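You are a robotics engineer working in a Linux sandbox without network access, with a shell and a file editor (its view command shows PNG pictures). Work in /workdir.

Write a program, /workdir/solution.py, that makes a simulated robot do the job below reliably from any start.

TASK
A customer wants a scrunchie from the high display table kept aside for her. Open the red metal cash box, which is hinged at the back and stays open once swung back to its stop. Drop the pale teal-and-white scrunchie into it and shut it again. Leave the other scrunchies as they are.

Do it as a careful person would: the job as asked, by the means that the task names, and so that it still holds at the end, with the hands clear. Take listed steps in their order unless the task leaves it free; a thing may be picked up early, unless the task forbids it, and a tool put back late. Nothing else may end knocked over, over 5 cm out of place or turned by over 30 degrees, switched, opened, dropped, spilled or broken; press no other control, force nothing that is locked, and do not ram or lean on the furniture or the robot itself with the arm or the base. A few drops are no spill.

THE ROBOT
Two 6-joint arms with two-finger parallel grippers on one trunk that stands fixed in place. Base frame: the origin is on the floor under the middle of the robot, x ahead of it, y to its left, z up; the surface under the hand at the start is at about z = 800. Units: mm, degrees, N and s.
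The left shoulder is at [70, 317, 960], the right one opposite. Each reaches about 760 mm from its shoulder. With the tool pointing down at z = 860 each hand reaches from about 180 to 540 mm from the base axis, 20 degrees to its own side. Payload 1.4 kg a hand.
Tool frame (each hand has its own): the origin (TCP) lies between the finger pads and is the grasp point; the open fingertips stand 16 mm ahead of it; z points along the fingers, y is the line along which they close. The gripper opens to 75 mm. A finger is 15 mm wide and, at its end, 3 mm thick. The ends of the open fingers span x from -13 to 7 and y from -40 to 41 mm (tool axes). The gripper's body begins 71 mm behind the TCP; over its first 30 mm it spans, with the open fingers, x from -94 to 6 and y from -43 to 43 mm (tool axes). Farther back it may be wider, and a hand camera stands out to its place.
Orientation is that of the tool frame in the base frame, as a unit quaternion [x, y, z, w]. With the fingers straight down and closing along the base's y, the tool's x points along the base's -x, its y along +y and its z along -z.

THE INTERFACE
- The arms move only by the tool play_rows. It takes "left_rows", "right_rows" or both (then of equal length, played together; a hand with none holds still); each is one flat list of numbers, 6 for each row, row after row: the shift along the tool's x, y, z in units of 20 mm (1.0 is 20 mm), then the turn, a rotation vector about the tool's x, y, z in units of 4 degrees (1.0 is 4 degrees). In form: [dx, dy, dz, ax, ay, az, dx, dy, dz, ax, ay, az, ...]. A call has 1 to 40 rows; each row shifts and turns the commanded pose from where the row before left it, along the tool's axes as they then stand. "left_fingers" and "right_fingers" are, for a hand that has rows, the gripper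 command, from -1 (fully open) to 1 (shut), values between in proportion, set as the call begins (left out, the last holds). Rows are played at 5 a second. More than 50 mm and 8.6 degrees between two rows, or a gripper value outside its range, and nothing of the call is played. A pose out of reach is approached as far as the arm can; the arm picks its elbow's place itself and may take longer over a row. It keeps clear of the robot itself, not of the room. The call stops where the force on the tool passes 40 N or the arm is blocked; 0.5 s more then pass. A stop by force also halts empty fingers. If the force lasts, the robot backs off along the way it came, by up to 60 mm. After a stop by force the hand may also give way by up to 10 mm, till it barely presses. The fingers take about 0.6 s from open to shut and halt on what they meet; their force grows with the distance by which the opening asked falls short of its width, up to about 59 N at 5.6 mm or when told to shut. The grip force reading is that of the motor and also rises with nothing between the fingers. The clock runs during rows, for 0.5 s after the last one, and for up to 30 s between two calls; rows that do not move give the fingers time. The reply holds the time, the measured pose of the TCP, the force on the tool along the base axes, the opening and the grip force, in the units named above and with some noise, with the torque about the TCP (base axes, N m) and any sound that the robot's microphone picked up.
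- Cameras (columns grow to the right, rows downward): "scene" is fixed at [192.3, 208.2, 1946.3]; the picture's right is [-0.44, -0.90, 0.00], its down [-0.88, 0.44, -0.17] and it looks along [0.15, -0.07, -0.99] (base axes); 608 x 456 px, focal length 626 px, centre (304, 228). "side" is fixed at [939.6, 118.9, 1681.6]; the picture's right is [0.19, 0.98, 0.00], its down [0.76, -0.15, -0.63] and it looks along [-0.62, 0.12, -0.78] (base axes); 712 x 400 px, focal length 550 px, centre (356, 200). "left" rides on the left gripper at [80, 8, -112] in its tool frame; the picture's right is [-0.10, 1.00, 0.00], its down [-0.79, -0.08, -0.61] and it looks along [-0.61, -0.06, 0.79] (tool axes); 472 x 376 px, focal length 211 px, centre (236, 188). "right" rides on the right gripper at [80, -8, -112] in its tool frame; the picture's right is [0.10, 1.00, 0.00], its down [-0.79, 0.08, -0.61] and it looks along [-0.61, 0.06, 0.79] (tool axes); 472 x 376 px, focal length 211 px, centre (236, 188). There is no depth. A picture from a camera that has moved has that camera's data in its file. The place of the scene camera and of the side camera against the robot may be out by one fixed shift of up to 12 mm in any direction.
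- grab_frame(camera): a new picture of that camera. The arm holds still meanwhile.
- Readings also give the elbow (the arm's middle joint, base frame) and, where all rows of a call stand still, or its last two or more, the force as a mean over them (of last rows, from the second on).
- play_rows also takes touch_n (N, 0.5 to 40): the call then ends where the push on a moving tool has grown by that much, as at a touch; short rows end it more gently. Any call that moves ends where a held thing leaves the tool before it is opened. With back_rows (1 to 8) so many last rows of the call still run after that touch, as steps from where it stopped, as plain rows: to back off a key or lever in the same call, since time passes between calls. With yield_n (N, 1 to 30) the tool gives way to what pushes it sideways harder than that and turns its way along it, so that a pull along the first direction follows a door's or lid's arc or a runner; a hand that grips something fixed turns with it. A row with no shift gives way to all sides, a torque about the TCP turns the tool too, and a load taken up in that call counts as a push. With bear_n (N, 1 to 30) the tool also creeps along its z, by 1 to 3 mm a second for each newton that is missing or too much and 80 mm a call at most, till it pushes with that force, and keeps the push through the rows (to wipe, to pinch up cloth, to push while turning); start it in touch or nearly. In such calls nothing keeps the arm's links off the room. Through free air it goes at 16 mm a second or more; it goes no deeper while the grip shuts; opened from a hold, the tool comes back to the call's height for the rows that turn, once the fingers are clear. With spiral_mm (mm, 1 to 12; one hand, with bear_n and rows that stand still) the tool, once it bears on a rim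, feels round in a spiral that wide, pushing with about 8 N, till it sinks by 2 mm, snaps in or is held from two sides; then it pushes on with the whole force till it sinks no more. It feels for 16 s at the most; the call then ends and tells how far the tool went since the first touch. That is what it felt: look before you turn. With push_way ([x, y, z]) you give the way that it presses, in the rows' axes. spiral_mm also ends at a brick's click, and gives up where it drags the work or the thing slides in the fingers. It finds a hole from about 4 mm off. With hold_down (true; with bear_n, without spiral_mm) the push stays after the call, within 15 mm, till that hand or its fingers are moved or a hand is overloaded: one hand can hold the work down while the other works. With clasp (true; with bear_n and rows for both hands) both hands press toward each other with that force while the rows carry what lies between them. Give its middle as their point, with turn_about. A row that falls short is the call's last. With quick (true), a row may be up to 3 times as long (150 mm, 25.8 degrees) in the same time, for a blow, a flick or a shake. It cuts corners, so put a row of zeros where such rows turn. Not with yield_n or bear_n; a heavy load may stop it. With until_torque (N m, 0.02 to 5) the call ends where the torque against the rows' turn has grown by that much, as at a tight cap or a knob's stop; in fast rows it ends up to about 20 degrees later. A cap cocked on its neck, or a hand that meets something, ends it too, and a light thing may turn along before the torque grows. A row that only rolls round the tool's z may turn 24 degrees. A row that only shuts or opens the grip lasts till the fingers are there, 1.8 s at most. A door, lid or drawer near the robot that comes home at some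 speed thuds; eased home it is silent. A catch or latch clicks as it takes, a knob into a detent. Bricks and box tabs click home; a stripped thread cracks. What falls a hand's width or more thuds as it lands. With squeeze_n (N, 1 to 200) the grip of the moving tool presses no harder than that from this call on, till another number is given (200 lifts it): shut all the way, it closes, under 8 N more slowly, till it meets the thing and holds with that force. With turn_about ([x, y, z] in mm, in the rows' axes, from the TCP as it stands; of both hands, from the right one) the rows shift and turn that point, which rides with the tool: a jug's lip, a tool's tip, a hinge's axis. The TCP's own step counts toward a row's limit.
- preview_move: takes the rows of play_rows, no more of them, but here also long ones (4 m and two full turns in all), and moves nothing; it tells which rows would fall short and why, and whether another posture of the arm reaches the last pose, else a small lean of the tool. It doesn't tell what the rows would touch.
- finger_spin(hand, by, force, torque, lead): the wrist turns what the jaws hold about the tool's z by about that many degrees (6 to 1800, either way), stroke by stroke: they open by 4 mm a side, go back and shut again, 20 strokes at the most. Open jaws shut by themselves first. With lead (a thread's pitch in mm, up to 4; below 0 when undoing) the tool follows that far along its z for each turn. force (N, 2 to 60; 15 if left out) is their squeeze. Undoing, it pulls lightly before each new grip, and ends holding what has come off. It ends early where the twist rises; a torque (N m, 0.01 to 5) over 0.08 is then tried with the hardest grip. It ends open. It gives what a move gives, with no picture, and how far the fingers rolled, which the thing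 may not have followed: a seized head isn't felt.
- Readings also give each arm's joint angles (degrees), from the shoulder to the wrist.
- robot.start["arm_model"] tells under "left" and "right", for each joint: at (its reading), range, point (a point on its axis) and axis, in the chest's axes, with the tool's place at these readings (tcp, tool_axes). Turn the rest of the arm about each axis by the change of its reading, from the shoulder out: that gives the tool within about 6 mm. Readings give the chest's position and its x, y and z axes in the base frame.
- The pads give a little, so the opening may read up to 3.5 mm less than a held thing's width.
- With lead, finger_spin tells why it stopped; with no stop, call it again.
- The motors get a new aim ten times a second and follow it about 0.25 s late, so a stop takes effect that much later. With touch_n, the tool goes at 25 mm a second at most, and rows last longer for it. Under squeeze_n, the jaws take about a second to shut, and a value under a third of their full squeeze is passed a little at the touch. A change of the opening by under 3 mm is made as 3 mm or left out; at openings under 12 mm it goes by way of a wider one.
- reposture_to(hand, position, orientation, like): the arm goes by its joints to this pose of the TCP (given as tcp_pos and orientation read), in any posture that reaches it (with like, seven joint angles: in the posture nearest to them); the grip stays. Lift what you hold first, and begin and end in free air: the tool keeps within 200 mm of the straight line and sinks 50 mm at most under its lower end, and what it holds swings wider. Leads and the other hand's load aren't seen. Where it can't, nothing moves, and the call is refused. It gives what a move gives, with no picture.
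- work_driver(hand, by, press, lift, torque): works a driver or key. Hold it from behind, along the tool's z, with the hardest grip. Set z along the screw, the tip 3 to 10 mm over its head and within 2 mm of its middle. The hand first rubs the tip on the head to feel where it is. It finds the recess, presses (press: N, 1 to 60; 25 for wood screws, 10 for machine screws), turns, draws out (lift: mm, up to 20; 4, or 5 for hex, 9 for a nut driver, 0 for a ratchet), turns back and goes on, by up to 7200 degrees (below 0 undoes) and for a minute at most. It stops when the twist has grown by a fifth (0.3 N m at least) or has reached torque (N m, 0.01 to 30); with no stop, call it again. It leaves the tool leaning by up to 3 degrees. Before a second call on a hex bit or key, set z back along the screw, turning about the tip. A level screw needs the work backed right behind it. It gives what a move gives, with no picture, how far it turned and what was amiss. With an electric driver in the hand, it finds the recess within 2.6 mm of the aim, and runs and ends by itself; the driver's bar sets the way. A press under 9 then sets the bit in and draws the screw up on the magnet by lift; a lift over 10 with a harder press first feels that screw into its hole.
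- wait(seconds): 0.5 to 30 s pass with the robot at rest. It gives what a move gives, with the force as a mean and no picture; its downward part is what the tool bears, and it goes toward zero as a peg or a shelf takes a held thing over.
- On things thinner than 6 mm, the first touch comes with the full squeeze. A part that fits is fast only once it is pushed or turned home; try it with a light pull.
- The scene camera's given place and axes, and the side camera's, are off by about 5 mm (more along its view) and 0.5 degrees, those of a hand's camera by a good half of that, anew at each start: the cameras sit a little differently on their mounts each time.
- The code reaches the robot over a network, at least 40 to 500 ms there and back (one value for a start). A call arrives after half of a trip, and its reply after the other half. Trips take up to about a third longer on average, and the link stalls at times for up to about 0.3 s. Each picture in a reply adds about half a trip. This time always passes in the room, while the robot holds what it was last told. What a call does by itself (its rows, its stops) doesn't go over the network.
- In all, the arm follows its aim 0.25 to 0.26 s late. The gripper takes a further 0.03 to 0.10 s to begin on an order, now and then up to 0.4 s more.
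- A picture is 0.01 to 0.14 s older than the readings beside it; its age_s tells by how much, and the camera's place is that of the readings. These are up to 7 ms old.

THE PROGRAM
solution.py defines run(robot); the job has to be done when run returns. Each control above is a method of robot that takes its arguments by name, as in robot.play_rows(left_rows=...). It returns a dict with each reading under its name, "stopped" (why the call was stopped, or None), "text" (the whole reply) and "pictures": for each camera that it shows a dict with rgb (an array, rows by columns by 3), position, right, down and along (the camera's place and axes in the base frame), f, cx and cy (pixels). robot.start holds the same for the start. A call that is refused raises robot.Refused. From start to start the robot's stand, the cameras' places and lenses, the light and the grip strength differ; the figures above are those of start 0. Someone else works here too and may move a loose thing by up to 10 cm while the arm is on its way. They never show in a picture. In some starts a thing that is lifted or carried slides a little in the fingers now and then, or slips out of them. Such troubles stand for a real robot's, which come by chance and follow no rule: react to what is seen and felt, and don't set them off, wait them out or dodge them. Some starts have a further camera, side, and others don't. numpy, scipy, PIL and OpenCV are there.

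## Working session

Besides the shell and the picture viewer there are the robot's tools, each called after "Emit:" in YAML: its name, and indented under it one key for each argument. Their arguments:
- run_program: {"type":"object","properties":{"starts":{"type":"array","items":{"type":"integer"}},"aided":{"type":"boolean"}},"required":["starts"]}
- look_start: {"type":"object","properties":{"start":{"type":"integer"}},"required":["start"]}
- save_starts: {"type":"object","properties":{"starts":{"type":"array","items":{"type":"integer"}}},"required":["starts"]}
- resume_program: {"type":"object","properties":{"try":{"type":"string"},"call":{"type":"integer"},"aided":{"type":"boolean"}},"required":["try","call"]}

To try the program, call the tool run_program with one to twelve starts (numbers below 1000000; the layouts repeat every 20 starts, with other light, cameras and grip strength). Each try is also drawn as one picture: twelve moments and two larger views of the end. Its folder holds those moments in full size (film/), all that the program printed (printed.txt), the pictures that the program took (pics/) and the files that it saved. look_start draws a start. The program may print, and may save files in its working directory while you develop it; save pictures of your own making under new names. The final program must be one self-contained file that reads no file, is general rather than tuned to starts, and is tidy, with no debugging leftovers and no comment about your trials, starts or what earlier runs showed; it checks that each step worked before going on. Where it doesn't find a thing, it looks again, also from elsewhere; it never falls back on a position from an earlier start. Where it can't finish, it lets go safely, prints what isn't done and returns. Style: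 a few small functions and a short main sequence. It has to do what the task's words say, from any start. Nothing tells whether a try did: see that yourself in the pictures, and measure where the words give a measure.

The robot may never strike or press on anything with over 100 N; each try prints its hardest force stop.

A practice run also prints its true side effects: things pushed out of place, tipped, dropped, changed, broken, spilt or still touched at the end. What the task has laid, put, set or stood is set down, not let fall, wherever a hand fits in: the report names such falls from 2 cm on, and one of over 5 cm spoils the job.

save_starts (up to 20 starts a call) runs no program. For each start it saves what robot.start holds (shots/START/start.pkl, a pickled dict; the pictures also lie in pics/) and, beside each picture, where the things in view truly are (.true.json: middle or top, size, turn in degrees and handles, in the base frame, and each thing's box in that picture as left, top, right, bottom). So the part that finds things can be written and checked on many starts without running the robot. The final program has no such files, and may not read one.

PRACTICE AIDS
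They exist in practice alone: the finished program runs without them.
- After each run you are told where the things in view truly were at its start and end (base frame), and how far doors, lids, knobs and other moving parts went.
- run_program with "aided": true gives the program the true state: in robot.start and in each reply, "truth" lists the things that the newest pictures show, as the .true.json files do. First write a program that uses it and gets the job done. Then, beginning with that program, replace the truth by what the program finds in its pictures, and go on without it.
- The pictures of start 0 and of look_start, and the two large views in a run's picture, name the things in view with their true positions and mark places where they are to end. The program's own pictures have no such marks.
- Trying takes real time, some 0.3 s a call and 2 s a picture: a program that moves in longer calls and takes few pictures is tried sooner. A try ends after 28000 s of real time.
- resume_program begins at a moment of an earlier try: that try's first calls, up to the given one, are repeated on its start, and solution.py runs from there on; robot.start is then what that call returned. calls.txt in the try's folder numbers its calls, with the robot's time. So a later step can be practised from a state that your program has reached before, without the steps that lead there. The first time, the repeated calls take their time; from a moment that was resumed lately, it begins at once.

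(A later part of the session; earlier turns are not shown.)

```bash
cd /workdir && cat src/c_job.py
```

```text
# ---------------------------------------------------------------- finding things

def match_box(view, guesses, reach):
    """Fits the box to a view, starting from the guesses whose shadows suit it best."""
    found = [(*view.search(guess, BOX_PARTS, redness, reach), guess) for guess in guesses]
    fits = [(score, *view.fit(guess, BOX_PARTS, redness, ["box", "lid", "tilt"], shift))
            for score, shift, guess in sorted(found, key=lambda entry: -entry[0])[:2]]
    score, fitted, share = max(fits, key=lambda fit: fit[0] + fit[2])
    NOTE("box", view, fitted, BOX_PARTS, redness, score, [round(f[0] + f[2], 2) for f in fits], share)
    return fitted if score > 0.3 and share > 0.35 else None


def box_guesses(belief, loose, lids=(None,), turns=(0,)):
    for turn in turns:
        for lid in lids:
            guess = belief.copy()
            guess["box"] += (0, 0, 0, turn)
            guess.loosen("box", loose)
            if lid is not None:
                guess.reset("lid", lid, 1)
            yield guess


def survey_box(rig):
    """Searches the fixed cameras' views for the box, open or shut; tells whether it was found."""
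    found = None
    for view in map(rig.view, rig.fixed):
        if found:
            found = match_box(view, [found], 40) or found
        else:
            guesses = box_guesses(rig.belief, (200, 200, 0, 20), (0, LID_STOP), range(-40, 41, 10))
            found = match_box(view, guesses, 300)
    rig.belief = found or rig.belief
    return bool(found)


def sight_box(rig, arm, loose=(15, 15, 0, 3), lids=(None,)):
    """Checks the box's place with a hand's camera; tells whether it was near where it was believed."""
    view = rig.view(arm.side)
    found = match_box(view, box_guesses(rig.belief, loose, lids), 40)
    rig.belief = found or rig.belief
    return bool(found)


def sight_front(rig, arm, loose):
    """The same from close before the shut box, by its lock and its body, for its lid glares here."""
    view, guess = rig.view(arm.side), rig.belief.copy()
    guess.loosen("box", loose)
    score, shift = view.search(guess, LOCK_PARTS, plainness, 48)
    guess, share = view.fit(guess, LOCK_PARTS, plainness, ["box"], shift, (4, 3, 2), 0.8)
    NOTE("box", view, guess, LOCK_PARTS, plainness, score, shift, share)
    if score < 0.3 or share < 0.5:
        return False
    rig.belief, share = view.fit(guess, BOX_PARTS[:1], redness, ["box"], reaches=(6, 3, 3), hiders=BOX_PARTS)
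    NOTE("box", view, rig.belief, BOX_PARTS[:1], redness, score, shift, share)
    return True


def find_box(rig):
    """Brings the left hand over the box and finds out how it stands; tells whether it is open."""
    for side in (0, 0, 80, -40):
        rig.move(rig.left, in_box(rig.belief, (-80, side, 190), 0, 72), still=1, left_fingers=-1)
        if sight_box(rig, rig.left, (3, 3, 0, 1), (0, LID_STOP)):
            return rig.belief["lid"][0] > 50
        rig.move(rig.left, ASIDE)
        survey_box(rig)
    raise Unfinished("the cash box was not found")


def match_scrunchie(view, belief, reach):
    score, shift = view.search(belief, SCRUNCHIE_PARTS, tealness, reach)
    size = view.focal / norm(belief["scrunchie"] - view.camera(belief)[:3, 3])
    fitted, share = view.fit(belief, SCRUNCHIE_PARTS, paleness, ["scrunchie", "ruffle"], shift,
                             [3 + 6 * size, 3 + 4 * size, 2 + 4 * size], max(1, 2 * size))
    NOTE("scrunchie", view, fitted, SCRUNCHIE_PARTS, paleness, score, shift, share)
    return fitted if score > 0.12 and share > 0.35 else None


def survey_scrunchie(rig):
    """Searches the fixed cameras' views for the teal scrunchie; tells whether it was found."""
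    found = None
    for view in map(rig.view, rig.fixed):
        guess = rig.belief.copy()
        guess.reset("scrunchie", guess["scrunchie"], (300, 300, 150))
        found = match_scrunchie(view, found or guess, 60 if found else 400) or found
    rig.belief = found or rig.belief
    return bool(found)


def sight_scrunchie(rig, loose, reach):
    view, guess = rig.view("left"), rig.belief.copy()
    guess.loosen("scrunchie", loose)
    found = match_scrunchie(view, guess, reach)
    rig.belief = found or rig.belief
    return bool(found)


# ---------------------------------------------------------------- opening

PIVOT = (-2, 0, 16)
TIP = (3, 0, 16)
GRASP = np.array([-88, 0, 51])
TILT = 17
ASIDE = hand_pose((210, 470, 1050), 10, 75)
ACROSS = [hand_pose((220, -280, 1000), 20, 75), hand_pose((160, -140, 1000), 40, 52)]


def in_box(belief, place, heading, pitch, roll=0, point=TIP):
    return belief.box() @ hand_pose(place, heading, pitch, roll, point)


def at_lip(belief, angle, pitch=47, out=0):
    """The hand's pose with the fingertips beside the lid's lip, or `out` mm short of it."""
    return belief.lid(angle) @ hand_pose((-85 - out, 0, 53), 0, pitch - angle, point=PIVOT)


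def line_up(rig, arm, goal, sight, far, near, tolerance):
    """Runs a hand up to `goal(near)` till it arrives true, for its joints stick and sag.

    Gives the shift that makes a command come true, or None if the target is lost from sight.
    """
    lead = np.zeros(3)
    for _ in range(7):
        run_up = [shifted(goal(out), lead) for out in (far, near)]
        if not (rig.move(arm, *run_up, step=7, still=2) and sight()):
            return None
        error = (goal(near) - rig.where(arm))[:3, 3]
        SAY('servo', error @ rig.belief.box()[:3, :3], lead)
        if np.all(abs(error @ rig.belief.box()[:3, :3]) < tolerance):
            break
        lead += 0.65 * error
    return (rig.belief.true(arm.side, arm.aim) - rig.where(arm))[:3, 3]


def pinch_lip(rig):
    """Takes the lip by its ends, which fit narrowly between the open fingers."""
    def goal(out):
        return at_lip(rig.belief, 0, out=out)

    def sight():
        return sight_front(rig, rig.left, (1, 1, 0, 0.2))

    for _ in range(4):
        rig.move(rig.left, goal(45), still=1, left_fingers=-1)
        found = sight_front(rig, rig.left, (6, 6, 0, 1.5))
        lead = line_up(rig, rig.left, goal, sight, 28, 9, (5, 1.1, 2.5)) if found else None
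        if lead is None:
            break
        rig.move(rig.left, shifted(goal(-3), lead), step=4, still=1)
        calm = rig.left.aim
        for push in (2, 4):
            rig.play({rig.left: [rig.left.strain(rig.belief.box()[:3, 0] * push) @ calm]}, step=4, still=1)
        rig.grip(rig.left, 0, squeeze_n=200)
        rig.play({rig.left: [calm]})
        SAY('pinch', rig.left.width, apply(inv(rig.belief.box()) @ rig.where(rig.left), PIVOT))
        if holds_lip(rig):
            return True
        rig.grip(rig.left, 75)
    return False


def holds_lip(rig):
    return 65 < rig.left.width < 72.5


def follow_lip(rig, part):
    """Tells from the hand on the lip where the box is, and its "tilt" or else its "lid"'s angle."""
    belief, hand = rig.belief, rig.where(rig.left)
    lip, axis = apply(hand, PIVOT), HEEL if part == "tilt" else HINGE
    heights = np.array([apply(inv(belief.spot()), lip)[2], GRASP[2]]) - axis[2]
    now, shut = np.degrees(np.arcsin(np.clip(heights / norm(GRASP - axis), -1, 1)))
    belief.reset("tilt", 0, 0.05)
    belief.reset("lid", 0, 0.05)
    belief.reset(part, now - shut, 0.8)
    belief["box"] = (*belief["box"][:3], np.degrees(np.arctan2(-hand[0, 1], hand[1, 1])))
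    belief["box"] += np.append((lip - apply(belief.lid(), GRASP))[:2], (0, 0))


def tilt_box(rig):
    """Lifts the box's front by the lip, which makes room for the right hand under the left."""
    left, belief = rig.left, rig.belief
    follow_lip(rig, "tilt")
    room = pose((np.clip(420 - belief["box"][0], 0, 40), 0, 0))
    raised = belief.spot() @ room @ turn_about(HEEL, (0, TILT, 0)) @ inv(belief.box()) @ rig.where(left)
    lead = np.array([0, 0, 10.0])
    for _ in range(4):
        rig.move(left, shifted(raised, lead), step=8, turn=3, still=2)
        error = (raised - rig.where(left))[:3, 3]
        follow_lip(rig, "tilt")
        SHOW(rig, f'tilt {error}')
        if not holds_lip(rig) or np.all(abs(error) < (12, 12, 3)):
            break
        lead += 0.8 * error
    return holds_lip(rig)


def at_wall(belief, out, heading=17, pitch=21):
    """The right hand's pose with its fingertips on the tilted box's front, or `out` mm short of it."""
    place = apply(inv(belief.spot()) @ belief.box(), (-80, -12, 29))
    return belief.spot() @ hand_pose(place, heading, pitch, 89, np.add(TIP, (0, 0, out)))


def way_to_wall(belief):
    """The right hand's way there, close to the trunk and clear of the displays."""
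    return ACROSS + [belief.spot() @ hand_pose((-205, -150, 140), 32, 45, 0, TIP),
                     belief.spot() @ hand_pose((-170, -65, 120), 33, 38, 20, TIP), at_wall(belief, 75, 22, 24)]


def stem_box(rig):
    """Sets the right hand's fingertips against the box's front, under the lip."""
    def goal(out):
        return at_wall(rig.belief, out)

    def sight():
        return sight_front(rig, rig.right, (0, 0, 0, 0))

    def depth():
        return (rig.right.read - rig.left.read)[:3, 3] @ rig.belief.box()[:3, 0]

    follow_lip(rig, "tilt")
    SHOW(rig, 'stem0')
    lead = line_up(rig, rig.right, goal, sight, 50, 22, (10, 5, 3)) if sight() else None
    SHOW(rig, 'stem1')
    if lead is None:
        return False
    for out in range(7, -20, -4):
        before = depth()
        rig.move(rig.right, shifted(goal(out), lead), step=4, still=1)
        SHOW(rig, f'stem {out} {depth() - before:.1f}')
        if depth() - before < 2:
            return True
    return False


def pry(rig):
    """Tugs the lip up ever harder, while the right hand holds the box down by friction."""
    left, right, axes = rig.left, rig.right, rig.belief.box()[:3, :3]
    calm, height = {arm: arm.aim for arm in (left, right)}, right.read[2, 3]
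    rig.clicked = False
    rig.view('left'); rig.view('right')
    held = 0
    for peak in range(6, 33, 2):
        pushes = [*range(held + 2, peak, 3), peak, peak + 0.1, *range(peak - 3, 15, -3)]
        held = min(int(pushes[-1]), peak)
        loads = {left: [(-1.05 * push - 1, -0.15 * push, 0.58 * push) for push in pushes],
                 right: [(push, 0.15 * push - 1, 1.5 - 0.38 * push) for push in pushes]}
        done = rig.play({arm: [arm.strain(axes @ load) @ calm[arm] for load in loads[arm]] for arm in calm},
                        step=9, turn=2)
        SHOW(rig, f'pull {peak}')
        if rig.clicked or not done or not holds_lip(rig) or height - right.read[2, 3] > 25:
            break
    rig.play({left: [calm[left]], right: [right.read]}, step=10, still=1)
    SHOW(rig, f'pull end')


def free_catch(rig):
    """The catch outweighs the box, so it takes both hands to free it."""
    if tilt_box(rig):
        way = way_to_wall(rig.belief)
        if rig.move(rig.right, *way, right_fingers=1):
            if stem_box(rig):
                pry(rig)
            rig.move(rig.right, rig.where(rig.right) @ pose((0, 0, -40)), step=8)
        SHOW(rig, f'pull back')
        rig.move(rig.right, *way[::-1], step=20)
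    return holds_lip(rig) and body_is_down(rig)


def body_is_down(rig):
    """Tells whether the lid alone is lifted: only then is the foot of the box's front in view."""
    follow_lip(rig, "lid")
    foot = rig.view("left").shade(rig.belief, Belief.box, [(-78, y, 14) for y in range(-60, 61, 10)], redness)
    SAY('foot', foot)
    return foot > 0.5


def slide_box(rig, spot):
    """Slides the box by its lip back to its spot, where the lid swings clear of its neighbours."""
    for _ in range(4):
        follow_lip(rig, "lid")
        off = inv(rig.belief.box()) @ spot
        rear = apply(off, HINGE) - HINGE
        SHOW(rig, f'slide {off[:2, 3]} {rear[:2]}')
        if abs(off[0, 3]) < 12 and abs(off[1, 3]) < 6 and abs(rear[1]) < 5:
            break
        goal = spot @ inv(rig.belief.box()) @ rig.belief.true("left", rig.left.aim)
        rig.move(rig.left, goal, step=5, turn=2, still=1)


def swing_open(rig):
    """Takes the lip along its arc. The hand tilts along as far as it can, or it rolls off the lip."""
    steep, last = (rig.steepest(rig.left, lambda pitch: [at_lip(rig.belief, angle + 2, pitch + 2)],
                                range(82, 45, -6)) for angle in (85, LID_STOP))
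    angles = np.linspace(rig.belief["lid"][0] + 4, LID_STOP, 20)
    pitches = np.interp(angles, (10, 45, 85, LID_STOP), (50, 78, steep, last))
    rig.move(rig.left, *[at_lip(rig.belief, a, p) for a, p in zip(angles, pitches)],
             step=10, still=2, squeeze_n=30)
    SHOW(rig, f'swing {steep} {last}')


def let_go(rig):
    rig.relax(rig.left)
    rig.grip(rig.left, 75)
    rig.move(rig.left, shifted(rig.where(rig.left), rig.belief.box()[:3, :3] @ (-50, 0, 15)), step=12)


def open_box(rig):
    if find_box(rig):
        return True
    spot = rig.belief.box() @ pose((0, 2, 0))
    if pinch_lip(rig) and free_catch(rig):
        slide_box(rig, spot)
        swing_open(rig)
    elif holds_lip(rig):
        rig.move(rig.left, at_lip(rig.belief, 0), step=5)
    let_go(rig)
    return find_box(rig)


# ---------------------------------------------------------------- the scrunchie

def at_scrunchie(belief, centre, pitch, out=0):
    """The hand's pose astride the ring's right wall, or `out` mm short of it."""
    frame = pose(centre, (0, 0, belief["box"][3]))
    slope = np.radians(min(90, pitch + 10))
    place = (-out * np.cos(slope), -29, -11 + out * np.sin(slope))
    return frame @ hand_pose(place, 0, pitch, point=(2, 0, 15))


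def holds_scrunchie(rig):
    return 4 < rig.left.width < 40


def pick_scrunchie(rig):
    left = rig.left

    def goal(out):
        return at_scrunchie(rig.belief, rig.belief["scrunchie"], pitch, out)

    def looks(pitch):
        above = at_scrunchie(rig.belief, rig.belief["scrunchie"], pitch, 80)
        return [shifted(above, rig.belief.box()[:3, :3] @ (-20, side, 0)) for side in (80, 0)]

    pitch = rig.steepest(left, lambda pitch: looks(pitch) + [at_scrunchie(rig.belief, rig.belief["scrunchie"], pitch, 55)],
                         range(78, 45, -5))
    SAY('pitch', pitch)
    rig.belief.reset("ruffle", 2, 4)
    for k, loose, reach in ((0, (60, 60, 30), 150), (1, (1, 1, 0), 40)):
        rig.move(left, looks(pitch)[k], still=1, left_fingers=jaws(54))
        if not sight_scrunchie(rig, loose, reach):
            return None
    lead = line_up(rig, left, goal, lambda: sight_scrunchie(rig, (1, 1, 0), 30), 60, 35, (3, 3, 5))
    if lead is None:
        return None
    rig.move(left, shifted(goal(0), lead), step=6, still=2)
    SAY('down', apply(inv(rig.belief.scrunchie()) @ rig.where(left), TIP) @ rig.belief.box()[:3, :3], left.force); rig.view('left')
    rig.grip(left, 0, squeeze_n=20)
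    SAY('grip', left.width); rig.view('left')
    rig.move(left, shifted(goal(60), lead), step=10)
    SAY('lift', left.width); rig.view('left')
    return pitch if holds_scrunchie(rig) else None


def lay_scrunchie(rig, pitch):
    left, spot = rig.left, apply(rig.belief.box(), (0, 10, 22))
    if rig.move(left, in_box(rig.belief, (20, 130, 235), 0, pitch), at_scrunchie(rig.belief, spot, pitch, 120), step=20, still=1):
        sight_box(rig, left, (5, 5, 0, 1))
        spot = apply(rig.belief.box(), (0, 10, 22))
        rig.move(left, at_scrunchie(rig.belief, spot, pitch, 30), step=15, still=1)
        lead = (rig.belief.true("left", left.aim) - rig.where(left))[:3, 3]
        rig.move(left, shifted(at_scrunchie(rig.belief, spot, pitch), lead), step=6, still=2)
        SHOW(rig, 'laid')
        rig.grip(left, 54)
        rig.move(left, at_scrunchie(rig.belief, spot, pitch, 60), step=10)
        rig.belief.reset("scrunchie", spot, (20, 20, 5))
        rig.move(left, at_scrunchie(rig.belief, spot, pitch, 120), still=1)


def scrunchie_in_box(rig):
    if not sight_scrunchie(rig, (20, 20, 0), 80):
        return False
    place = apply(inv(rig.belief.box()), rig.belief["scrunchie"])
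    SAY('in box', place)
    return bool(np.all(abs(place) < (50, 90, 40)))


def stow_scrunchie(rig):
    rig.move(rig.left, ASIDE)
    survey_scrunchie(rig)
    pitch = pick_scrunchie(rig)
    if pitch is None:
        return False
    lay_scrunchie(rig, pitch)
    return scrunchie_in_box(rig)


# ---------------------------------------------------------------- shutting

CAGE = 62


def at_edge(belief, angle, pitch, depth, upper, gap=0):
    """The pose with the lid's front edge between the fingers, `depth` mm up the upper or lower pad."""
    edge, pad = ((-80, 55, 78), CAGE / 2 - gap) if upper else ((-83, 55, 53), -CAGE / 2)
    return belief.lid(angle) @ hand_pose(edge, 0, pitch - angle, 90, (3, pad, 16 - depth))


def lower_lid(rig):
    """Tips the lid forward with the upper finger and lets it down on the lower one."""
    left = rig.left
    top = rig.steepest(left, lambda pitch: [at_edge(rig.belief, LID_STOP, pitch, depth, True, 10)
                                            for depth in (-25, 25)], (70, 64, 59, 55, 50, 45))
    SAY('top', top)
    rig.move(left, in_box(rig.belief, (20, 55, 260), 0, top, 45),
             at_edge(rig.belief, LID_STOP, top, -25, True, 10), still=1, left_fingers=jaws(CAGE))
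    sight_box(rig, left, (5, 5, 0, 1), (LID_STOP,))
    rig.move(left, at_edge(rig.belief, LID_STOP, top, 25, True, 10), step=8, still=1)
    SHOW(rig, 'caged')
    rig.move(left, *[at_edge(rig.belief, a, np.interp(a, (80, LID_STOP), (66, top)), 25, True)
                     for a in range(LID_STOP, 74, -5)], step=6)
    SHOW(rig, 'tipped')
    rig.move(left, *[at_edge(rig.belief, a, np.interp(a, (10, 60), (44, 66)), np.interp(a, (10, 60), (17, 30)), False)
                     for a in range(60, 9, -5)], step=9, still=1)
    SHOW(rig, 'low')
    rig.move(left, at_edge(rig.belief, 3, 44, 15, False), step=5, still=1)
    SHOW(rig, 'down')
    for _ in range(2):
        if rig.move(left, at_edge(rig.belief, 1, 44, -22, False), step=4, left_fingers=-1):
            break
    SHOW(rig, 'out')
    rig.move(left, in_box(rig.belief, (-90, 40, 140), 0, 60, 70))


def press_lid(rig):
    left = rig.left
    rig.move(left, in_box(rig.belief, (-58, 0, 120), 0, 85), left_fingers=1)
    rig.move(left, in_box(rig.belief, (-58, 0, 84), 0, 85), step=8, still=1)
    for k in range(12):
        if rig.clicked or left.force[2] > 30:
            break
        rig.play({left: [shifted(left.aim, (0, 0, -6))]}, step=4)
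        SHOW(rig, f'press {k}')
    rig.move(left, in_box(rig.belief, (-58, 0, 130), 0, 85), step=15)


def shut_box(rig):
    rig.clicked = False
    if rig.belief["lid"][0] > 50:
        lower_lid(rig)
    if find_box(rig):
        return False
    if not rig.clicked:
        press_lid(rig)
    return not find_box(rig) and rig.clicked


def run(robot):
    rig = Rig(robot)
    rig.belief["box"], rig.belief["scrunchie"] = (400, 150, 0, 0), (400, 300, 930)
    survey_box(rig)
    survey_scrunchie(rig)
    rig.view("right")
    rig.move(rig.left, ASIDE)
    SAY('open', open_box(rig))
    if rig.belief["lid"][0] < 50: return
    SAY('stow', stow_scrunchie(rig))
    SAY('shut', shut_box(rig))
    SHOW(rig, 'end')
```

```bash
cd /workdir && cat src/a_see.py && cat src/z_dev.py src/x_exp.py mk.sh mkx.sh
```

```text
"""Open the red cash box, put the teal scrunchie into it and shut it again.

Lengths are in mm, angles in degrees and poses are 4 x 4 matrices. The box's own frame has its
origin under its middle, x toward the hinge, y to the left and z up.
"""
import copy

import cv2
import numpy as np
from numpy.linalg import inv, norm
from scipy.spatial import ConvexHull
from scipy.spatial.transform import Rotation


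# ---------------------------------------------------------------- geometry

def pose(shift=(0, 0, 0), turn=(0, 0, 0)):
    matrix = np.eye(4)
    matrix[:3, :3] = cv2.Rodrigues(np.radians(np.array(turn, float)))[0]
    matrix[:3, 3] = shift
    return matrix


def apply(matrix, points):
    return np.asarray(points, float) @ matrix[:3, :3].T + matrix[:3, 3]


def turn_about(point, turn):
    return pose(point, turn) @ pose(np.negative(point))


def turn_of(matrix):
    return Rotation.from_matrix(matrix[:3, :3]).as_rotvec(degrees=True)


def hand_pose(place, heading, pitch, roll=0, point=(0, 0, 0)):
    """The pose that puts a point of the tool at a place, pointing `pitch` below the horizon."""
    return (pose(place, (0, 0, heading)) @ pose(turn=(0, 90 + pitch, 0))
            @ pose(turn=(0, 0, roll)) @ pose(-np.array(point)))


class Solid:
    """A convex shape, given by its corners."""

    def __init__(self, corners):
        hull = ConvexHull(corners)
        self.planes = hull.equations
        pairs = [(f, g, np.delete(hull.simplices[f], k)) for f, others in enumerate(hull.neighbors)
                 for k, g in enumerate(others) if f < g]
        self.faces = np.array([(f, g) for f, g, _ in pairs])
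        self.ends = hull.points[[ends for _, _, ends in pairs]]

    def hit(self, eye, rays):
        """Which of the rays from the eye meet the shape."""
        slope = rays @ self.planes[:, :3].T + 1e-12
        reach = -(self.planes @ np.append(eye, 1)) / slope
        return np.where(slope < 0, reach, 0).max(-1) < np.where(slope > 0, reach, np.inf).min(-1)

    def outline(self, eye, step):
        """Points on the outline as seen from the eye, each with the way out of the shape."""
        facing = (self.planes @ np.append(eye, 1) > 0)[self.faces]
        points, outs = [], []
        for edge in np.flatnonzero(facing[:, 0] != facing[:, 1]):
            a, b = self.ends[edge]
            count = int(norm(b - a) / step + 0.7)
            out = np.cross(a - eye, b - a)
            out *= np.sign(out @ self.planes[self.faces[edge], :3].sum(0)) / norm(out)
            points += [a + (b - a) * (k + 0.5) / count for k in range(count)]
            outs += [out] * count
        return np.reshape(points, (-1, 3)), np.reshape(outs, (-1, 3))


def shell(*levels):
    """A shape from level rectangles with cut corners: (height, half depth, half width, cut)."""
    return Solid([(sx * (depth - cx), sy * (width - cy), z) for z, depth, width, cut in levels
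                  for sx in (-1, 1) for sy in (-1, 1) for cx, cy in ((cut, 0), (0, cut))])


def fingers(opening):
    """Tip and root of both fingers, in the tool frame."""
    waist = [(-26.5, 0, -14.5), (8, 0, -14.5), (8, 6.3, -14.5)]
    tip = [(-1.7, 0, 15.6), (-9.7, 0, 9.3), (-20.9, 0, -5.8), (8, 0, 15), (8, 0.9, 14.5), (8, 3.7, 0)]
    root = [(-41.2, 0, -37.5), (-51, 0, -53.2), (8, 0, -53.2), (8, 22.5, -53.2)]
    return [Solid((np.array(waist + piece) + (0, opening / 2, 0)) * (1, side, 1))
            for side in (1, -1) for piece in (tip, root)]


BODY = shell((0, 75.7, 115.8, 1.3), (53, 83.2, 125, 5.4))
LID = shell((53, 83.2, 125, 5.4), (76, 81.8, 122.9, 6), (81.4, 73.4, 110.4, 4))
LIP = Solid([(x, y, z) for x in (-89, -82) for y in (-35, 35) for z in (57, 65)])
LOCK = Solid([(x, 11 * np.cos(a), 31.7 + 11 * np.sin(a)) for a in np.arange(20) * np.pi / 10
              for x in (-81, -83)])
HINGE = np.array([84.5, 0, 54])
HEEL = np.array([75.7, 0, 0])
LID_STOP = 105
SCRUNCHIE = Solid([(r * np.cos(a), r * np.sin(a), z) for a in np.arange(20) * np.pi / 10
                   for r, z in ((34, -14), (44, -5), (44, 5), (34, 14))])
PALM = Solid([(x, y, z) for x in (-94, 16) for y in (-62, 62) for z in (-100, -53)])
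CAMERA = Solid([(x, y, z) for x in (-80, 105) for y in (-34, 34) for z in (-170, -95)])
TABLE = 800


# ---------------------------------------------------------------- what is known

class Belief:
    """Best values and joint spread of where the things are and how far the robot's data are off."""

    SPREAD = {"box": (300, 300, 4, 40), "lid": (1,), "tilt": (0.05,),
              "scrunchie": (300, 300, 100), "ruffle": (2,),
              "scene": (8, 8, 10, 0.5, 0.5, 0.5), "side": (8, 8, 10, 0.5, 0.5, 0.5),
              **{hand + part: spread for hand in ("left", "right") for part, spread in (
                  ("", (3, 3, 3, 0.3, 0.3, 0.3)), (" arm", (4, 4, 4, 1.2, 1.2, 1.2)),
                  (" wrist", (3, 3, 3, 2.5, 2.5, 2.5)))}}

    def __init__(self):
        ends = np.cumsum([len(spread) for spread in self.SPREAD.values()])
        self.index = {name: np.arange(end - len(spread), end)
                      for (name, spread), end in zip(self.SPREAD.items(), ends)}
        self.values = np.zeros(ends[-1])
        self.cov = np.diag(np.concatenate(list(self.SPREAD.values())) ** 2.0)

    def __getitem__(self, name):
        return self.values[self.index[name]]

    def __setitem__(self, name, value):
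        self.values[self.index[name]] = value

    def copy(self):
        twin = copy.copy(self)
        twin.values, twin.cov = self.values.copy(), self.cov.copy()
        return twin

    def loosen(self, name, spread):
        self.cov[self.index[name], self.index[name]] += np.square(spread)

    def reset(self, name, value, spread):
        self[name] = value
        self.cov[self.index[name], :] = self.cov[:, self.index[name]] = 0
        self.loosen(name, spread)

    def fitted(self, prior, misfit, names, scale):
        """Robust Gauss-Newton steps from here that weigh `misfit` (pixels) against the prior."""
        result, firmness = self.copy(), inv(prior.cov)
        for _ in range(3):
            error = misfit(result)
            slopes = np.zeros((len(error), len(self.values)))
            for i in np.concatenate([self.index[name] for name in names]):
                result.values[i] += 0.01
                slopes[:, i] = (misfit(result) - error) / 0.01
                result.values[i] -= 0.01
            weights = min(1, 40 / len(error)) / (scale ** 2 + error ** 2)
            result.cov = inv(firmness + slopes.T * weights @ slopes)
            result.values -= result.cov @ (slopes.T @ (weights * error)
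                                           + firmness @ (result.values - prior.values))
        return result

    def spot(self):
        x, y, z, heading = self["box"]
        return pose((x, y, TABLE + z), (0, 0, heading))

    def box(self):
        return self.spot() @ turn_about(HEEL, (0, self["tilt"][0], 0))

    def lid(self, angle=None):
        angle = self["lid"][0] if angle is None else angle
        return self.box() @ turn_about(HINGE, (0, angle, 0))

    def scrunchie(self):
        return pose(self["scrunchie"]) @ np.diag([1 + self["ruffle"][0] / 100] * 3 + [1])

    def errors(self, hand):
        """The two poses between which a read tool pose is put to give the true one."""
        arm, wrist, middle = self[hand + " arm"], self[hand + " wrist"], np.array([380, 200, 900])
        return pose(middle + arm[:3], arm[3:]) @ pose(-middle), pose(wrist[:3], wrist[3:])

    def true(self, hand, read):
        arm, wrist = self.errors(hand)
        return arm @ read @ wrist

    def read(self, hand, true):
        arm, wrist = self.errors(hand)
        return inv(arm) @ true @ inv(wrist)


# ---------------------------------------------------------------- seeing

def redness(rgb):
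    r, g, b = np.moveaxis(np.log(rgb + 12), -1, 0)
    return np.clip((r - g - abs(g - b) - 0.1) / 0.5, 0, 1)


def plainness(rgb):
    return 1 - redness(rgb)


def tealness(rgb):
    r, g, b = np.moveaxis(np.log(rgb + 25), -1, 0)
    return np.clip((g - r) / 0.1, 0, 1) * np.clip((g - b + 0.07) / 0.06, 0, 1) * (rgb[..., 1] > 45)


def paleness(rgb):
    r, g, b = np.moveaxis(np.log(rgb + 25), -1, 0)
    return np.clip((np.minimum(g, b) - r + 0.42) / 0.35, 0, 1) * np.clip((rgb[..., 1] - 30) / 40, 0, 1)


def darkness(rgb):
    return np.clip(5 - np.log(rgb.max(-1) + 25), 0, 1)


def camera_pose(picture):
    matrix = pose(picture["position"])
    axes = np.transpose([picture[axis] for axis in ("right", "down", "along")])
    matrix[:3, :3] = Rotation.from_matrix(axes).as_matrix()
    return matrix


class View:
    """A picture, and how things would show in it for a given belief."""

    def __init__(self, name, picture, arm=None, other=None):
        self.name, self.rgb = name, picture["rgb"].astype(np.float32)
        self.focal, self.centre = picture["f"], np.array([picture["cx"], picture["cy"]]) - 0.5
        self.read, self.arm = camera_pose(picture), arm
        self.unknowns, self.gripper = [name], []
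        if arm:
            self.unknowns += [name + " arm", name + " wrist"]
            self.gripper = [(solid, self.tool) for solid in fingers(arm.width) + [PALM]]
        if other:
            self.gripper += [(solid, lambda belief: belief.true(other.side, other.read))
                             for solid in fingers(other.width) + [PALM, CAMERA]]

    def tool(self, belief):
        return belief.true(self.name, self.read @ inv(self.arm.mount))

    def camera(self, belief):
        given = self.tool(belief) @ self.arm.mount if self.arm else self.read
        return given @ pose(belief[self.name][:3], belief[self.name][3:])

    def pixels(self, belief, frame, points):
        seen = apply(inv(self.camera(belief)) @ frame(belief), points)
        return self.centre + self.focal * seen[:, :2] / np.maximum(seen[:, 2:], 1)

    def shade(self, belief, frame, points, colour):
        """How much of a colour shows at these points, from 0 to 1."""
        at = self.pixels(belief, frame, points).astype(np.float32)
        return colour(cv2.remap(self.rgb, at[None], None, cv2.INTER_LINEAR)).mean()

    def covered(self, belief, parts, pixels):
        rays = np.insert((pixels - self.centre) / self.focal, 2, 1, axis=-1)
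        hit = np.zeros(pixels.shape[:-1], bool)
        for solid, frame in parts:
            eye = inv(frame(belief)) @ self.camera(belief)
            hit |= solid.hit(eye[:3, 3], rays @ eye[:3, :3].T)
        return hit

    def outline(self, belief, parts, blockers):
        """For each part, the points of the common outline that are in plain view, with normals."""
        found = []
        for part in parts:
            solid, frame = part
            eye = (inv(frame(belief)) @ self.camera(belief))[:3, 3]
            points, outs = solid.outline(eye, max(2, 3 * norm(eye) / self.focal))
            at = self.pixels(belief, frame, points)
            normals = self.pixels(belief, frame, points + outs * 0.1) - at
            normals /= norm(normals, axis=1)[:, None] + 1e-9
            keep = np.all((at > 5) & (at < np.array(self.rgb.shape[1::-1]) - 6), axis=1)
            others = [other for other in parts if other is not part] + blockers
            for margin, hiders in ((3, others), (0.3, others), (-3, blockers)):
                keep &= ~self.covered(belief, hiders, at + margin * normals)
            found.append((frame, points[keep], normals[keep]))
        return found

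    def edges(self, colour, at, normals, reach):
        """Where the colour ends along each normal, in pixels from `at`; NaN where it does not."""
        steps = np.arange(-reach - 3, reach + 3.1, 0.5)
        grid = (at[:, None] + steps[:, None] * normals[:, None]).astype(np.float32)
        line = cv2.remap(self.rgb, grid, None, cv2.INTER_LINEAR, borderMode=cv2.BORDER_REPLICATE)
        shade = colour(line)
        drop = (shade[:, :-12] + shade[:, 2:-10] - shade[:, 10:-2] - shade[:, 12:]) / 2
        best = drop.argmax(1)
        window = line[np.arange(len(at))[:, None], best[:, None] + np.arange(13)]
        inside, outside = window[:, :3].mean(1)[:, None], window[:, 10:].mean(1)[:, None]
        share = (((window[:, 2:11] - outside) * (inside - outside)).sum(2)
                 / (((inside - outside) ** 2).sum(2) + 1e-6))
        offset = steps[best + 2] - 0.25 + np.clip(share, 0, 1).sum(1) / 2
        return np.where(drop.max(1) > 0.3, offset, np.nan)

    def search(self, belief, parts, colour, reach):
        """Slides the parts' shadow over the picture; gives the best score (0 to 1) and shift."""
        cell = 4
        shade = cv2.resize(colour(self.rgb), None, fx=1 / cell, fy=1 / cell,
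                           interpolation=cv2.INTER_AREA) * 2 - 1
        grid = np.moveaxis(np.indices(shade.shape)[::-1], 0, -1) * cell + (cell - 1) / 2
        shade[self.covered(belief, self.gripper, grid)] = 0
        shadow = self.covered(belief, parts, grid).astype(np.float32)
        border = cv2.dilate(shadow, np.ones((5, 5))) - shadow
        if not shadow.any() or not border.any():
            return 0, np.zeros(2)
        pad = int(reach / cell)
        scores = cv2.matchTemplate(np.pad(shade, pad),
                                   shadow / shadow.sum() - border / border.sum(), cv2.TM_CCORR)
        _, score, _, where = cv2.minMaxLoc(scores)
        return score / 2, (np.array(where) - pad) * cell

    def fit(self, prior, parts, colour, names, shift=(0, 0), reaches=(12, 7, 4, 3), grain=0.6, hiders=()):
        """Lays the parts' outline on the colour's edges; gives the belief and the share that fits."""
        blockers = [part for part in (*self.gripper, *hiders) if part not in parts]
        belief, share = prior, 0
        for reach in reaches:
            outline = self.outline(belief, parts, blockers)
            normals = np.concatenate([n for _, _, n in outline])

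            def place(guess):
                return np.concatenate([self.pixels(guess, frame, p) for frame, p, _ in outline])

            if len(normals) < 12:
                return prior, 0
            at = place(belief) + shift
            offsets = self.edges(colour, at, normals, reach)
            good = np.isfinite(offsets)
            if good.sum() < 10:
                return prior, 0

            def misfit(guess):
                return (((place(guess) - at) * normals).sum(1) - offsets)[good]

            if np.any(shift):
                belief = belief.fitted(prior, lambda guess: (place(guess) - at).ravel(),
                                       names + self.unknowns, 5)
            belief = belief.fitted(prior, misfit, names + self.unknowns, max(grain, reach / 5))
            share, shift = np.sum(abs(misfit(belief)) < 2.5 * grain) / len(good), (0, 0)
        return belief, share


BOX_PARTS = [(BODY, Belief.box), (LID, Belief.lid), (LIP, Belief.lid)]
LOCK_PARTS = [(LOCK, Belief.box)]
SCRUNCHIE_PARTS = [(SCRUNCHIE, Belief.scrunchie)]


# ---- development hooks
import pickle
np.set_printoptions(precision=1, suppress=True, linewidth=200)
LOG = []; OUT = []; FITS = []; TRUTH = {}
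def SAY(*a): OUT.append(' '.join(f'{x:.1f}' if isinstance(x, float) else str(x) for x in a))
def NOTE(what, view, fitted, parts, colour, score, shift, share):
    im = cv2.resize(view.rgb, None, fx=2, fy=2, interpolation=cv2.INTER_CUBIC).clip(0, 255); im = (255 * (im / 255.) ** .7).astype(np.uint8)
    for fr, p, n in view.outline(fitted, parts, view.gripper):
        if not len(p): continue
        at = view.pixels(fitted, fr, p); off = view.edges(colour, at, n, 3)
        for u, o in zip(at, off): cv2.circle(im, tuple(np.int32(((u + .5) * 2 - .5) * 8)), 10, (0, 255, 0) if abs(o) < 1.5 else (255, 255, 0) if np.isfinite(o) else (0, 128, 255), -1, cv2.LINE_AA, 3)
    k = len(FITS); FITS.append(k); cv2.imwrite(f'fit{k:03d}.jpg', im[..., ::-1])
    t = TRUTH.get('cash box'); e = ''
    if what == 'box':
        e = f"tilt {fitted['tilt'][0]:.1f} lid {fitted['lid'][0]:.1f}"
        if t: e += f"/{TRUTH.get('cash box lid', {}).get('now')} err {fitted['box'] - [*t['centre'][:2], 0, t['yaw'] + 90]}"
    else: e = str(fitted['ruffle']) + (f" err {fitted['scrunchie'] - TRUTH['c0'] * [1, 1, 0] - [40, 230.5, 971]}" if 'c0' in TRUTH else '')
    SAY(f'  fit{k} {what[:3]} {view.name} {score:.2f} {np.array(shift)} sh {share:.2f}', e)
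def SHOW(rig, text):
    R = rig.belief.box()[:3, :3]; r = rig.reply; t = TRUTH.get('cash box'); o = ''
    for a in (rig.left, rig.right):
        if a is rig.left or text[:4] in ('stem', 'pull'):
            o += f" {a.side[0]} {apply(inv(rig.belief.box()) @ rig.where(a), TIP)} F{np.array(r.get(a.side + '_mean force', r[a.side + '_ft_force'])) @ R} w{a.width}"
            if text[:4] in ('stem', 'pull'):
                z = (inv(rig.belief.box()) @ rig.where(a))[:3, 2]; o += f" M{np.round(np.array(r[a.side + '_moment']) @ R * 10).astype(int)} h{np.degrees(np.arctan2(z[1], z[0])):.0f}p{-np.degrees(np.arcsin(z[2])):.0f}"
    if t: o += f" box {(np.array(t['centre']) - TRUTH['c0']) @ R} {t['yaw'] + 79} {t['tilt']} lid {TRUTH.get('cash box lid', {}).get('now')}"
    SAY(text, o)
class Spy:
    def __init__(s, robot): s.r = robot; s.start = robot.start; s.Refused = robot.Refused; s.keep(robot.start)
    def keep(s, r):
        LOG.append(r)
        for t in r.get('truth', []):
            TRUTH[t['name']] = t
            if t['name'] == 'cash box': TRUTH.setdefault('c0', np.array(t['centre']))
        if r is not s.start:
            for x in r['text'].split('\n'):
                if not x.startswith(('time', 'left_', 'right_', 'chest', 'left joints', 'right joints', 'every row', 'stops so far')) and 'taken' not in r: SAY('  !', len(LOG) - 1, x.replace('out of reach, approached as far as the arm can', 'OOR')[:100])
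    def __getattr__(s, name):
        def call(**kw):
            r = getattr(s.r, name)(**kw); s.keep(r); return r
        return call
plain_run = run
def run(robot):
    try: plain_run(Spy(robot))
    finally:
        open('out.txt', 'w').write('\n'.join(OUT) + '\n'); pickle.dump(LOG, open('log.pkl', 'wb'))


def run(robot):
    rig = Rig(robot)
    rig.belief["box"], rig.belief["scrunchie"] = (400, 150, 0, 0), (400, 300, 930)
    survey_box(rig)
    rig.view("right")
    rig.move(rig.left, ASIDE)
    SAY('open', open_box(rig))
    SHOW(rig, 'end')
cd /workdir/src; cat a_see.py b_move.py c_job.py z_dev.py > ../solution.py; python3 -c "import ast;ast.parse(open('../solution.py').read())"
cd /workdir/src; cat a_see.py b_move.py c_job.py x_exp.py z_dev.py > ../solution.py; python3 -c "import ast;ast.parse(open('../solution.py').read())"
```

```bash
cd /workdir && cat runs/036_start1/out.txt | cut -c1-330 | tail -60; cat tools/u1.py; cat tools/u2.py
```

```text
  fit0 box scene 0.78 [1.7 1.6] sh 0.93 tilt -0.0 lid 0.0/None err [-1.9 -3.  -0.7  0.2]
  fit1 box side 0.80 [1.8] sh 1.00 tilt -0.0 lid -0.1/None err [-1.   0.9 -0.7  0.2]
  fit2 box left 0.62 [1.4 0.8] sh 0.81 tilt -0.0 lid 0.5/-0.0 err [ 0.7  0.8 -2.4 -0.1]
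  fit3 box left 0.70 [0 0] sh 0.82 tilt -0.0 lid 0.5/-0.0 err [ 4.2  2.  -2.3 -0.2]
  fit4 box left 0.70 [0 0] sh 0.82 tilt -0.0 lid 0.1/-0.0 err [ 6.   2.1 -1.9 -0.3]
  fit5 box left 0.79 [0 0] sh 1.00 tilt -0.0 lid 0.3/-0.0 err [ 5.8  2.5 -2.  -0.3]
  fit6 box left 0.79 [0 0] sh 0.60 tilt -0.0 lid 0.3/-0.0 err [ 6.2  2.9 -1.9  0. ]
servo [ 2.2 -1.6 -0.1] [0. 0. 0.]
  fit7 box left 0.83 [0 0] sh 0.95 tilt -0.0 lid 0.3/-0.0 err [ 6.3  3.  -1.9  0. ]
  fit8 box left 0.83 [0 0] sh 0.64 tilt -0.0 lid 0.3/-0.0 err [ 6.3  3.  -1.9  0. ]
servo [ 2.2 -0.9  0.5] [ 1.6 -0.7 -0. ]
pinch 69.8 [-86.1   1.2  52.6]
tilt [8.3 1.1 3.3]  l [-91.9   0.   47.9] F[-1.   1.8 -8.4] w69.8 box [ 2.6 -0.6 20.5] 0.0 14 lid 0.1
tilt [ 6.1  0.6 -0. ]  l [-91.9   0.   47.9] F[-3.4  2.2 -8.5] w69.8 box [ 2.8 -0.8 21.8] 0.0 15 lid 0.1
stem0  l [-91.9   0.   47.9] F[-1.9  2.8 -7.5] w69.8 M[-2  0  0] h1p51 r [-148.8  -39.2   41.5] F[-3.3 -4.   1. ] w0.0 M[-1  0  1] h20p8 box [ 2.8 -0.8 21.8] 0.0 15 lid 0.1
  fit9 box right 0.70 [-12   8] sh 1.00 tilt 16.9 lid 0.0/0.1 err [-8.  -0.2 -3.   0.2]
  fit10 box right 0.70 [-12   8] sh 0.90 tilt 16.9 lid 0.0/0.1 err [-5.8 -1.  -2.5  0.5]
  fit11 box right 0.80 [0 0] sh 0.91 tilt 16.9 lid 0.0/0.1 err [-6.1 -1.3 -2.6  0.4]
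  fit12 box right 0.80 [0 0] sh 0.77 tilt 16.9 lid 0.0/0.1 err [-5.7 -1.3 -2.6  0.4]
servo [ 2.3 -0.8 -3.8] [0. 0. 0.]
  fit13 box right 0.84 [0 0] sh 0.82 tilt 16.9 lid 0.0/0.1 err [-5.7 -1.4 -2.7  0.3]
  fit14 box right 0.84 [0 0] sh 0.67 tilt 16.9 lid 0.0/0.1 err [-5.5 -1.4 -2.7  0.3]
servo [1.1 1.7 1.9] [ 0.8 -0.4 -2.8]
stem1  l [-92.    0.2  47.7] F[-1.7  1.4 -6.9] w69.8 M[-2  0  1] h1p51 r [-102.2  -19.6   29. ] F[-4.5 -4.   0.9] w0.0 M[0 0 0] h16p5 box [ 2.8 -0.8 21.8] 0.0 15 lid 0.1
stem 7 14.7  l [-92.    0.2  47.7] F[-2.   0.6 -6.4] w69.8 M[-1  0  1] h1p51 r [-87.6 -12.8  33. ] F[-2.9 -2.9  0.3] w0.0 M[ 0 -1 -1] h16p4 box [ 2.8 -0.8 21.8] 0.0 15 lid 0.1
stem 3 4.2  l [-92.1   0.2  47.8] F[-1.7  1.  -6.1] w69.8 M[-2  0  1] h1p51 r [-83.4 -11.3  32.9] F[-3.2 -2.6  0.5] w0.0 M[ 1 -1  0] h16p4 box [ 2.8 -0.8 21.8] 0.0 15 lid 0.1
stem -1 0.7  l [-92.    0.1  47.9] F[-1.3  1.1 -6.6] w69.8 M[-1  1  1] h1p51 r [-82.6  -7.1  30.6] F[-4.6 -2.5  0.1] w0.0 M[ 1  0 -1] h17p5 box [ 2.8 -0.8 21.8] 0.0 15 lid 0.1
pull 6  l [-94.1  -1.5  48.8] F[ 8.1 -0.5 -6.1] w69.8 M[0 2 0] h0p52 r [-79.1 -11.5  18.9] F[-6.5  1.5  1.1] w0.0 M[ 1 -1 -1] h16p6 box [ 3.5 -1.  23. ] 0.0 16 lid 0.1
pull 8  l [-94.8  -1.6  50.2] F[  7.7   1.5 -10.3] w69.8 M[0 2 0] h0p52 r [-77.9 -14.5   9.8] F[-7.9  0.4 -0.3] w0.0 M[ 1 -1  0] h15p7 box [ 3.2 -1.  24. ] 0.0 17 lid 0.1
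pull 10  l [-95.1  -1.5  50.2] F[10.5 -0.3 -7.7] w69.8 M[2 2 2] h0p52 r [-76.9 -16.8   3.1] F[-7.7  2.3  0.2] w0.0 M[ 1  0 -1] h15p8 box [ 3.2 -1.  24. ] 0.0 17 lid 0.1
pull end  l [-91.2   0.   51.3] F[ 0.1 -1.1 -3.5] w69.8 M[-1 -1  1] h1p51 r [-79.  -14.9   2.5] F[-2.6 -0.5 -0.4] w0.0 M[0 0 0] h15p8 box [ 3.2 -1.  24. ] 0.0 17 lid 0.0
pull back  l [-91.3   0.1  51.2] F[-0.3 -0.2 -4.4] w69.8 M[-2 -1  1] h1p51 r [-113.3  -25.6    2.5] F[ 5.2  4.7 -2.3] w0.0 M[ 0 -1  0] h15p9 box [ 3.2 -1.  24. ] 0.0 17 lid 0.1
foot 0.0663938
  fit15 box left 0.47 [0.7 0.3] sh 0.22 tilt 0.0 lid 0.5/-0.0 err [-51.2 -22.4  -2.1   2.5]
  fit16 box scene 0.61 [1.4 1.4] sh 0.82 tilt -0.0 lid 0.2/-0.0 err [ 4.5 -0.5 -2.7  0.5]
  fit17 box side 0.81 [1.6] sh 0.81 tilt -0.0 lid -0.1/-0.0 err [ 4.9 -1.7 -2.7  0.4]
  fit18 box left 0.65 [1.4 0.8] sh 0.78 tilt -0.0 lid 0.1/-0.0 err [ 5.9 -4.7 -2.8  0.6]
open False
end  l [-81.7   4.8 192. ] F[-1.3  0.5 -0.7] w75.0 box [73.4 26.2  1. ] -2.0 0 lid -0.0
from coll import *
from p17 import CS,T
from functools import lru_cache
STIFF=(80,80,80,10,10,10)
def H(p,R):
    M=np.eye(4); M[:3,:3]=R; M[:3,3]=p; return M
def loaded(h,q,F):
    k=K[h]; p,R,P,A=k.fk(q,True)
    tau=np.array([A[j]@np.cross(p-P[j],F)/1000 for j in range(6)])
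    q2=q+np.degrees(tau/STIFF); p2,R2=k.fk(q2); return p2,R2,q2
def parts(h,p,R,w,q):
    A,q=arm(h,p,R,w,q)
    if A is None: return None
    z=(A[:,:3]-p)@R[:,2]; return A,z
@lru_cache(None)
def left(i,t,lp,P):
    Q,o=T(t); R=tool(11,lp+t,0); p=CS[i]+Rb@(Q@[-87.5,0,50]+o)-R@[-2,0,16]; A,q=arm('left',p,R,69)
    if A is None: return None
    p2,R2,q2=loaded('left',q,Rb@Q@[-P*1.05,-0.15*P,(5+0.6*P)*(P>0)]); r=parts('left',p2,R2,69,q2)
    return (H(p2,R2),*r) if r else None
def right(i,t,y,z,hd,ph,roll,P,lat=0):
    Q,o=T(t); R=tool(11+hd,ph,roll); p=CS[i]+Rb@(Q@[-78,y,z]+o)-R@[3,0,16]
    A,q=arm('right',p,R,0,np.array([55,44,110,-40,96,11+roll*.9]))
    if A is None: return None
    p2,R2,q2=loaded('right',q,Rb@Q@[P,lat*P,-0.37*P]); r=parts('right',p2,R2,0,q2)
    return (H(p2,R2),*r,q2) if r else None
def ev2(t,y,z,hd,ph,roll,lay=(0,2),lp=47,Ps=(0,12,22,32),lat=0):
    out=[]; Q,o=T(t)
    for i in lay:
        c=CS[i]; d={'guard':99,'cplat':99,'lim':99}
        for P in Ps:
            l,r=left(i,t,lp,P),right(i,t,y,z,hd,ph,roll,P,lat)
            if l is None or r is None: return None
            d['guard']=min(d['guard'],between(l[1][l[2]<-60],r[1][r[2]<-100]))
            d['cplat']=min(d['cplat'],clear(r[1],c)['plat'],clear(l[1],c)['plat'])
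            d['lim']=min(d['lim'],np.minimum(r[3]-K['right'].rng[:,0],K['right'].rng[:,1]-r[3]).min())
            if P==0:
                A=r[1]; far=r[2]<-30; e=clear(A,c); d.update(pole=e['pole'],bag=e['bag'],table=clear(A[far],c)['table'],hands=between(A,l[1])); r0=r[0]
            d['wind']=np.linalg.norm((r[0]-r0)[:3,3])
        out.append(d)
    return {n:round((max if n=='wind' else min)(d[n] for d in out)) for n in out[0]}
if __name__=='__main__':
    for v in ((12,-6,18,16,21,88),(12,-16,18,16,21,88),(12,-16,18,22,21,88),(12,-16,18,22,17,88),(16,-12,18,20,21,88),(20,-12,18,20,24,88),(20,-12,18,20,28,88),(25,-12,18,20,30,88),(5,-30,18,34,10,37)):
        print(v,ev2(*v))
from u1 import *
from scipy.optimize import minimize
np.set_printoptions(precision=1,suppress=True,linewidth=220)
def compl(h,q):
    p,R,P,A=K[h].fk(q,True); J=np.array([np.cross(A[j],p-P[j]) for j in range(6)]).T
    W=np.diag(1/np.array(STIFF)/1000); return J@W@J.T, np.degrees(A.T@W@J.T)
def capac(t,y,z,hd,ph,roll,i=2,mu=.72,G=25,wind=108,mut=.3):
    Q,o=T(t); r=right(i,t,y,z,hd,ph,roll,0)
    if r is None: return None
    Cr,Ar=compl('right',r[3]); X=Rb@Q
    n=np.array([np.cos(.14),0,np.sin(.14)]); S=np.array([-75.7-z*.14,y,z]); A=np.array([-87,-35,60.]); B=np.array([-87,35,60.]); Hn=np.array([84.5,0,54]); g=Q.T@[0,0,-1]
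    def un(v): return v[:3],np.array([v[3],G+v[7]/2,v[4]]),np.array([v[5],-G+v[7]/2,v[6]]),v[8],v[9]
    def eq(v):
        F,a,b,r1,r2=un(v); fs=[(S,F),(A,a),(B,b),(np.array([0,0,35]),11*g),(np.array([75,-115,0]),-g*r1),(np.array([75,115,0]),-g*r2)]
        return np.r_[sum(f for p,f in fs),sum(np.cross(p,f) for p,f in fs)/100]
    def iq(v):
        F,a,b,r1,r2=un(v)
        return np.r_[mu*(F@n)-np.linalg.norm(F-n*(F@n)),mu*a[1]-np.hypot(a[0],a[2]),-mu*b[1]-np.hypot(b[0],b[2]),r1,r2,(wind-np.linalg.norm(Cr@X@F))/5,(21-np.linalg.norm(Ar@X@F))]
    def C(v):
        F,a,b,r1,r2=un(v); return (np.cross(A-Hn,a)[1]+np.cross(B-Hn,b)[1]-3*84)/171
    r=minimize(lambda v:-C(v),[15,0,-7,-10,10,-5,6,0,1,1],constraints=[dict(type='eq',fun=eq),dict(type='ineq',fun=iq)],method='SLSQP')
    F,a,b,r1,r2=un(r.x); return round(C(r.x),1),F,a+b,np.array([r1,r2]),iq(r.x)[[0,1,2,5,6]]
if __name__=='__main__':
    for v in ((12,-6,18,16,21,88),(12,-6,10,16,21,88),(12,-16,10,16,21,88),(12,0,10,16,21,88),(12,6,10,16,21,88),(12,-6,10,22,21,88),(12,-6,10,8,21,88),(12,-6,10,16,26,88),(8,-6,10,16,18,88),(16,-6,10,16,26,88),(5,-30,18,34,10,37)):
        print(v,*capac(*v),capac(*v,i=0)[0])
```

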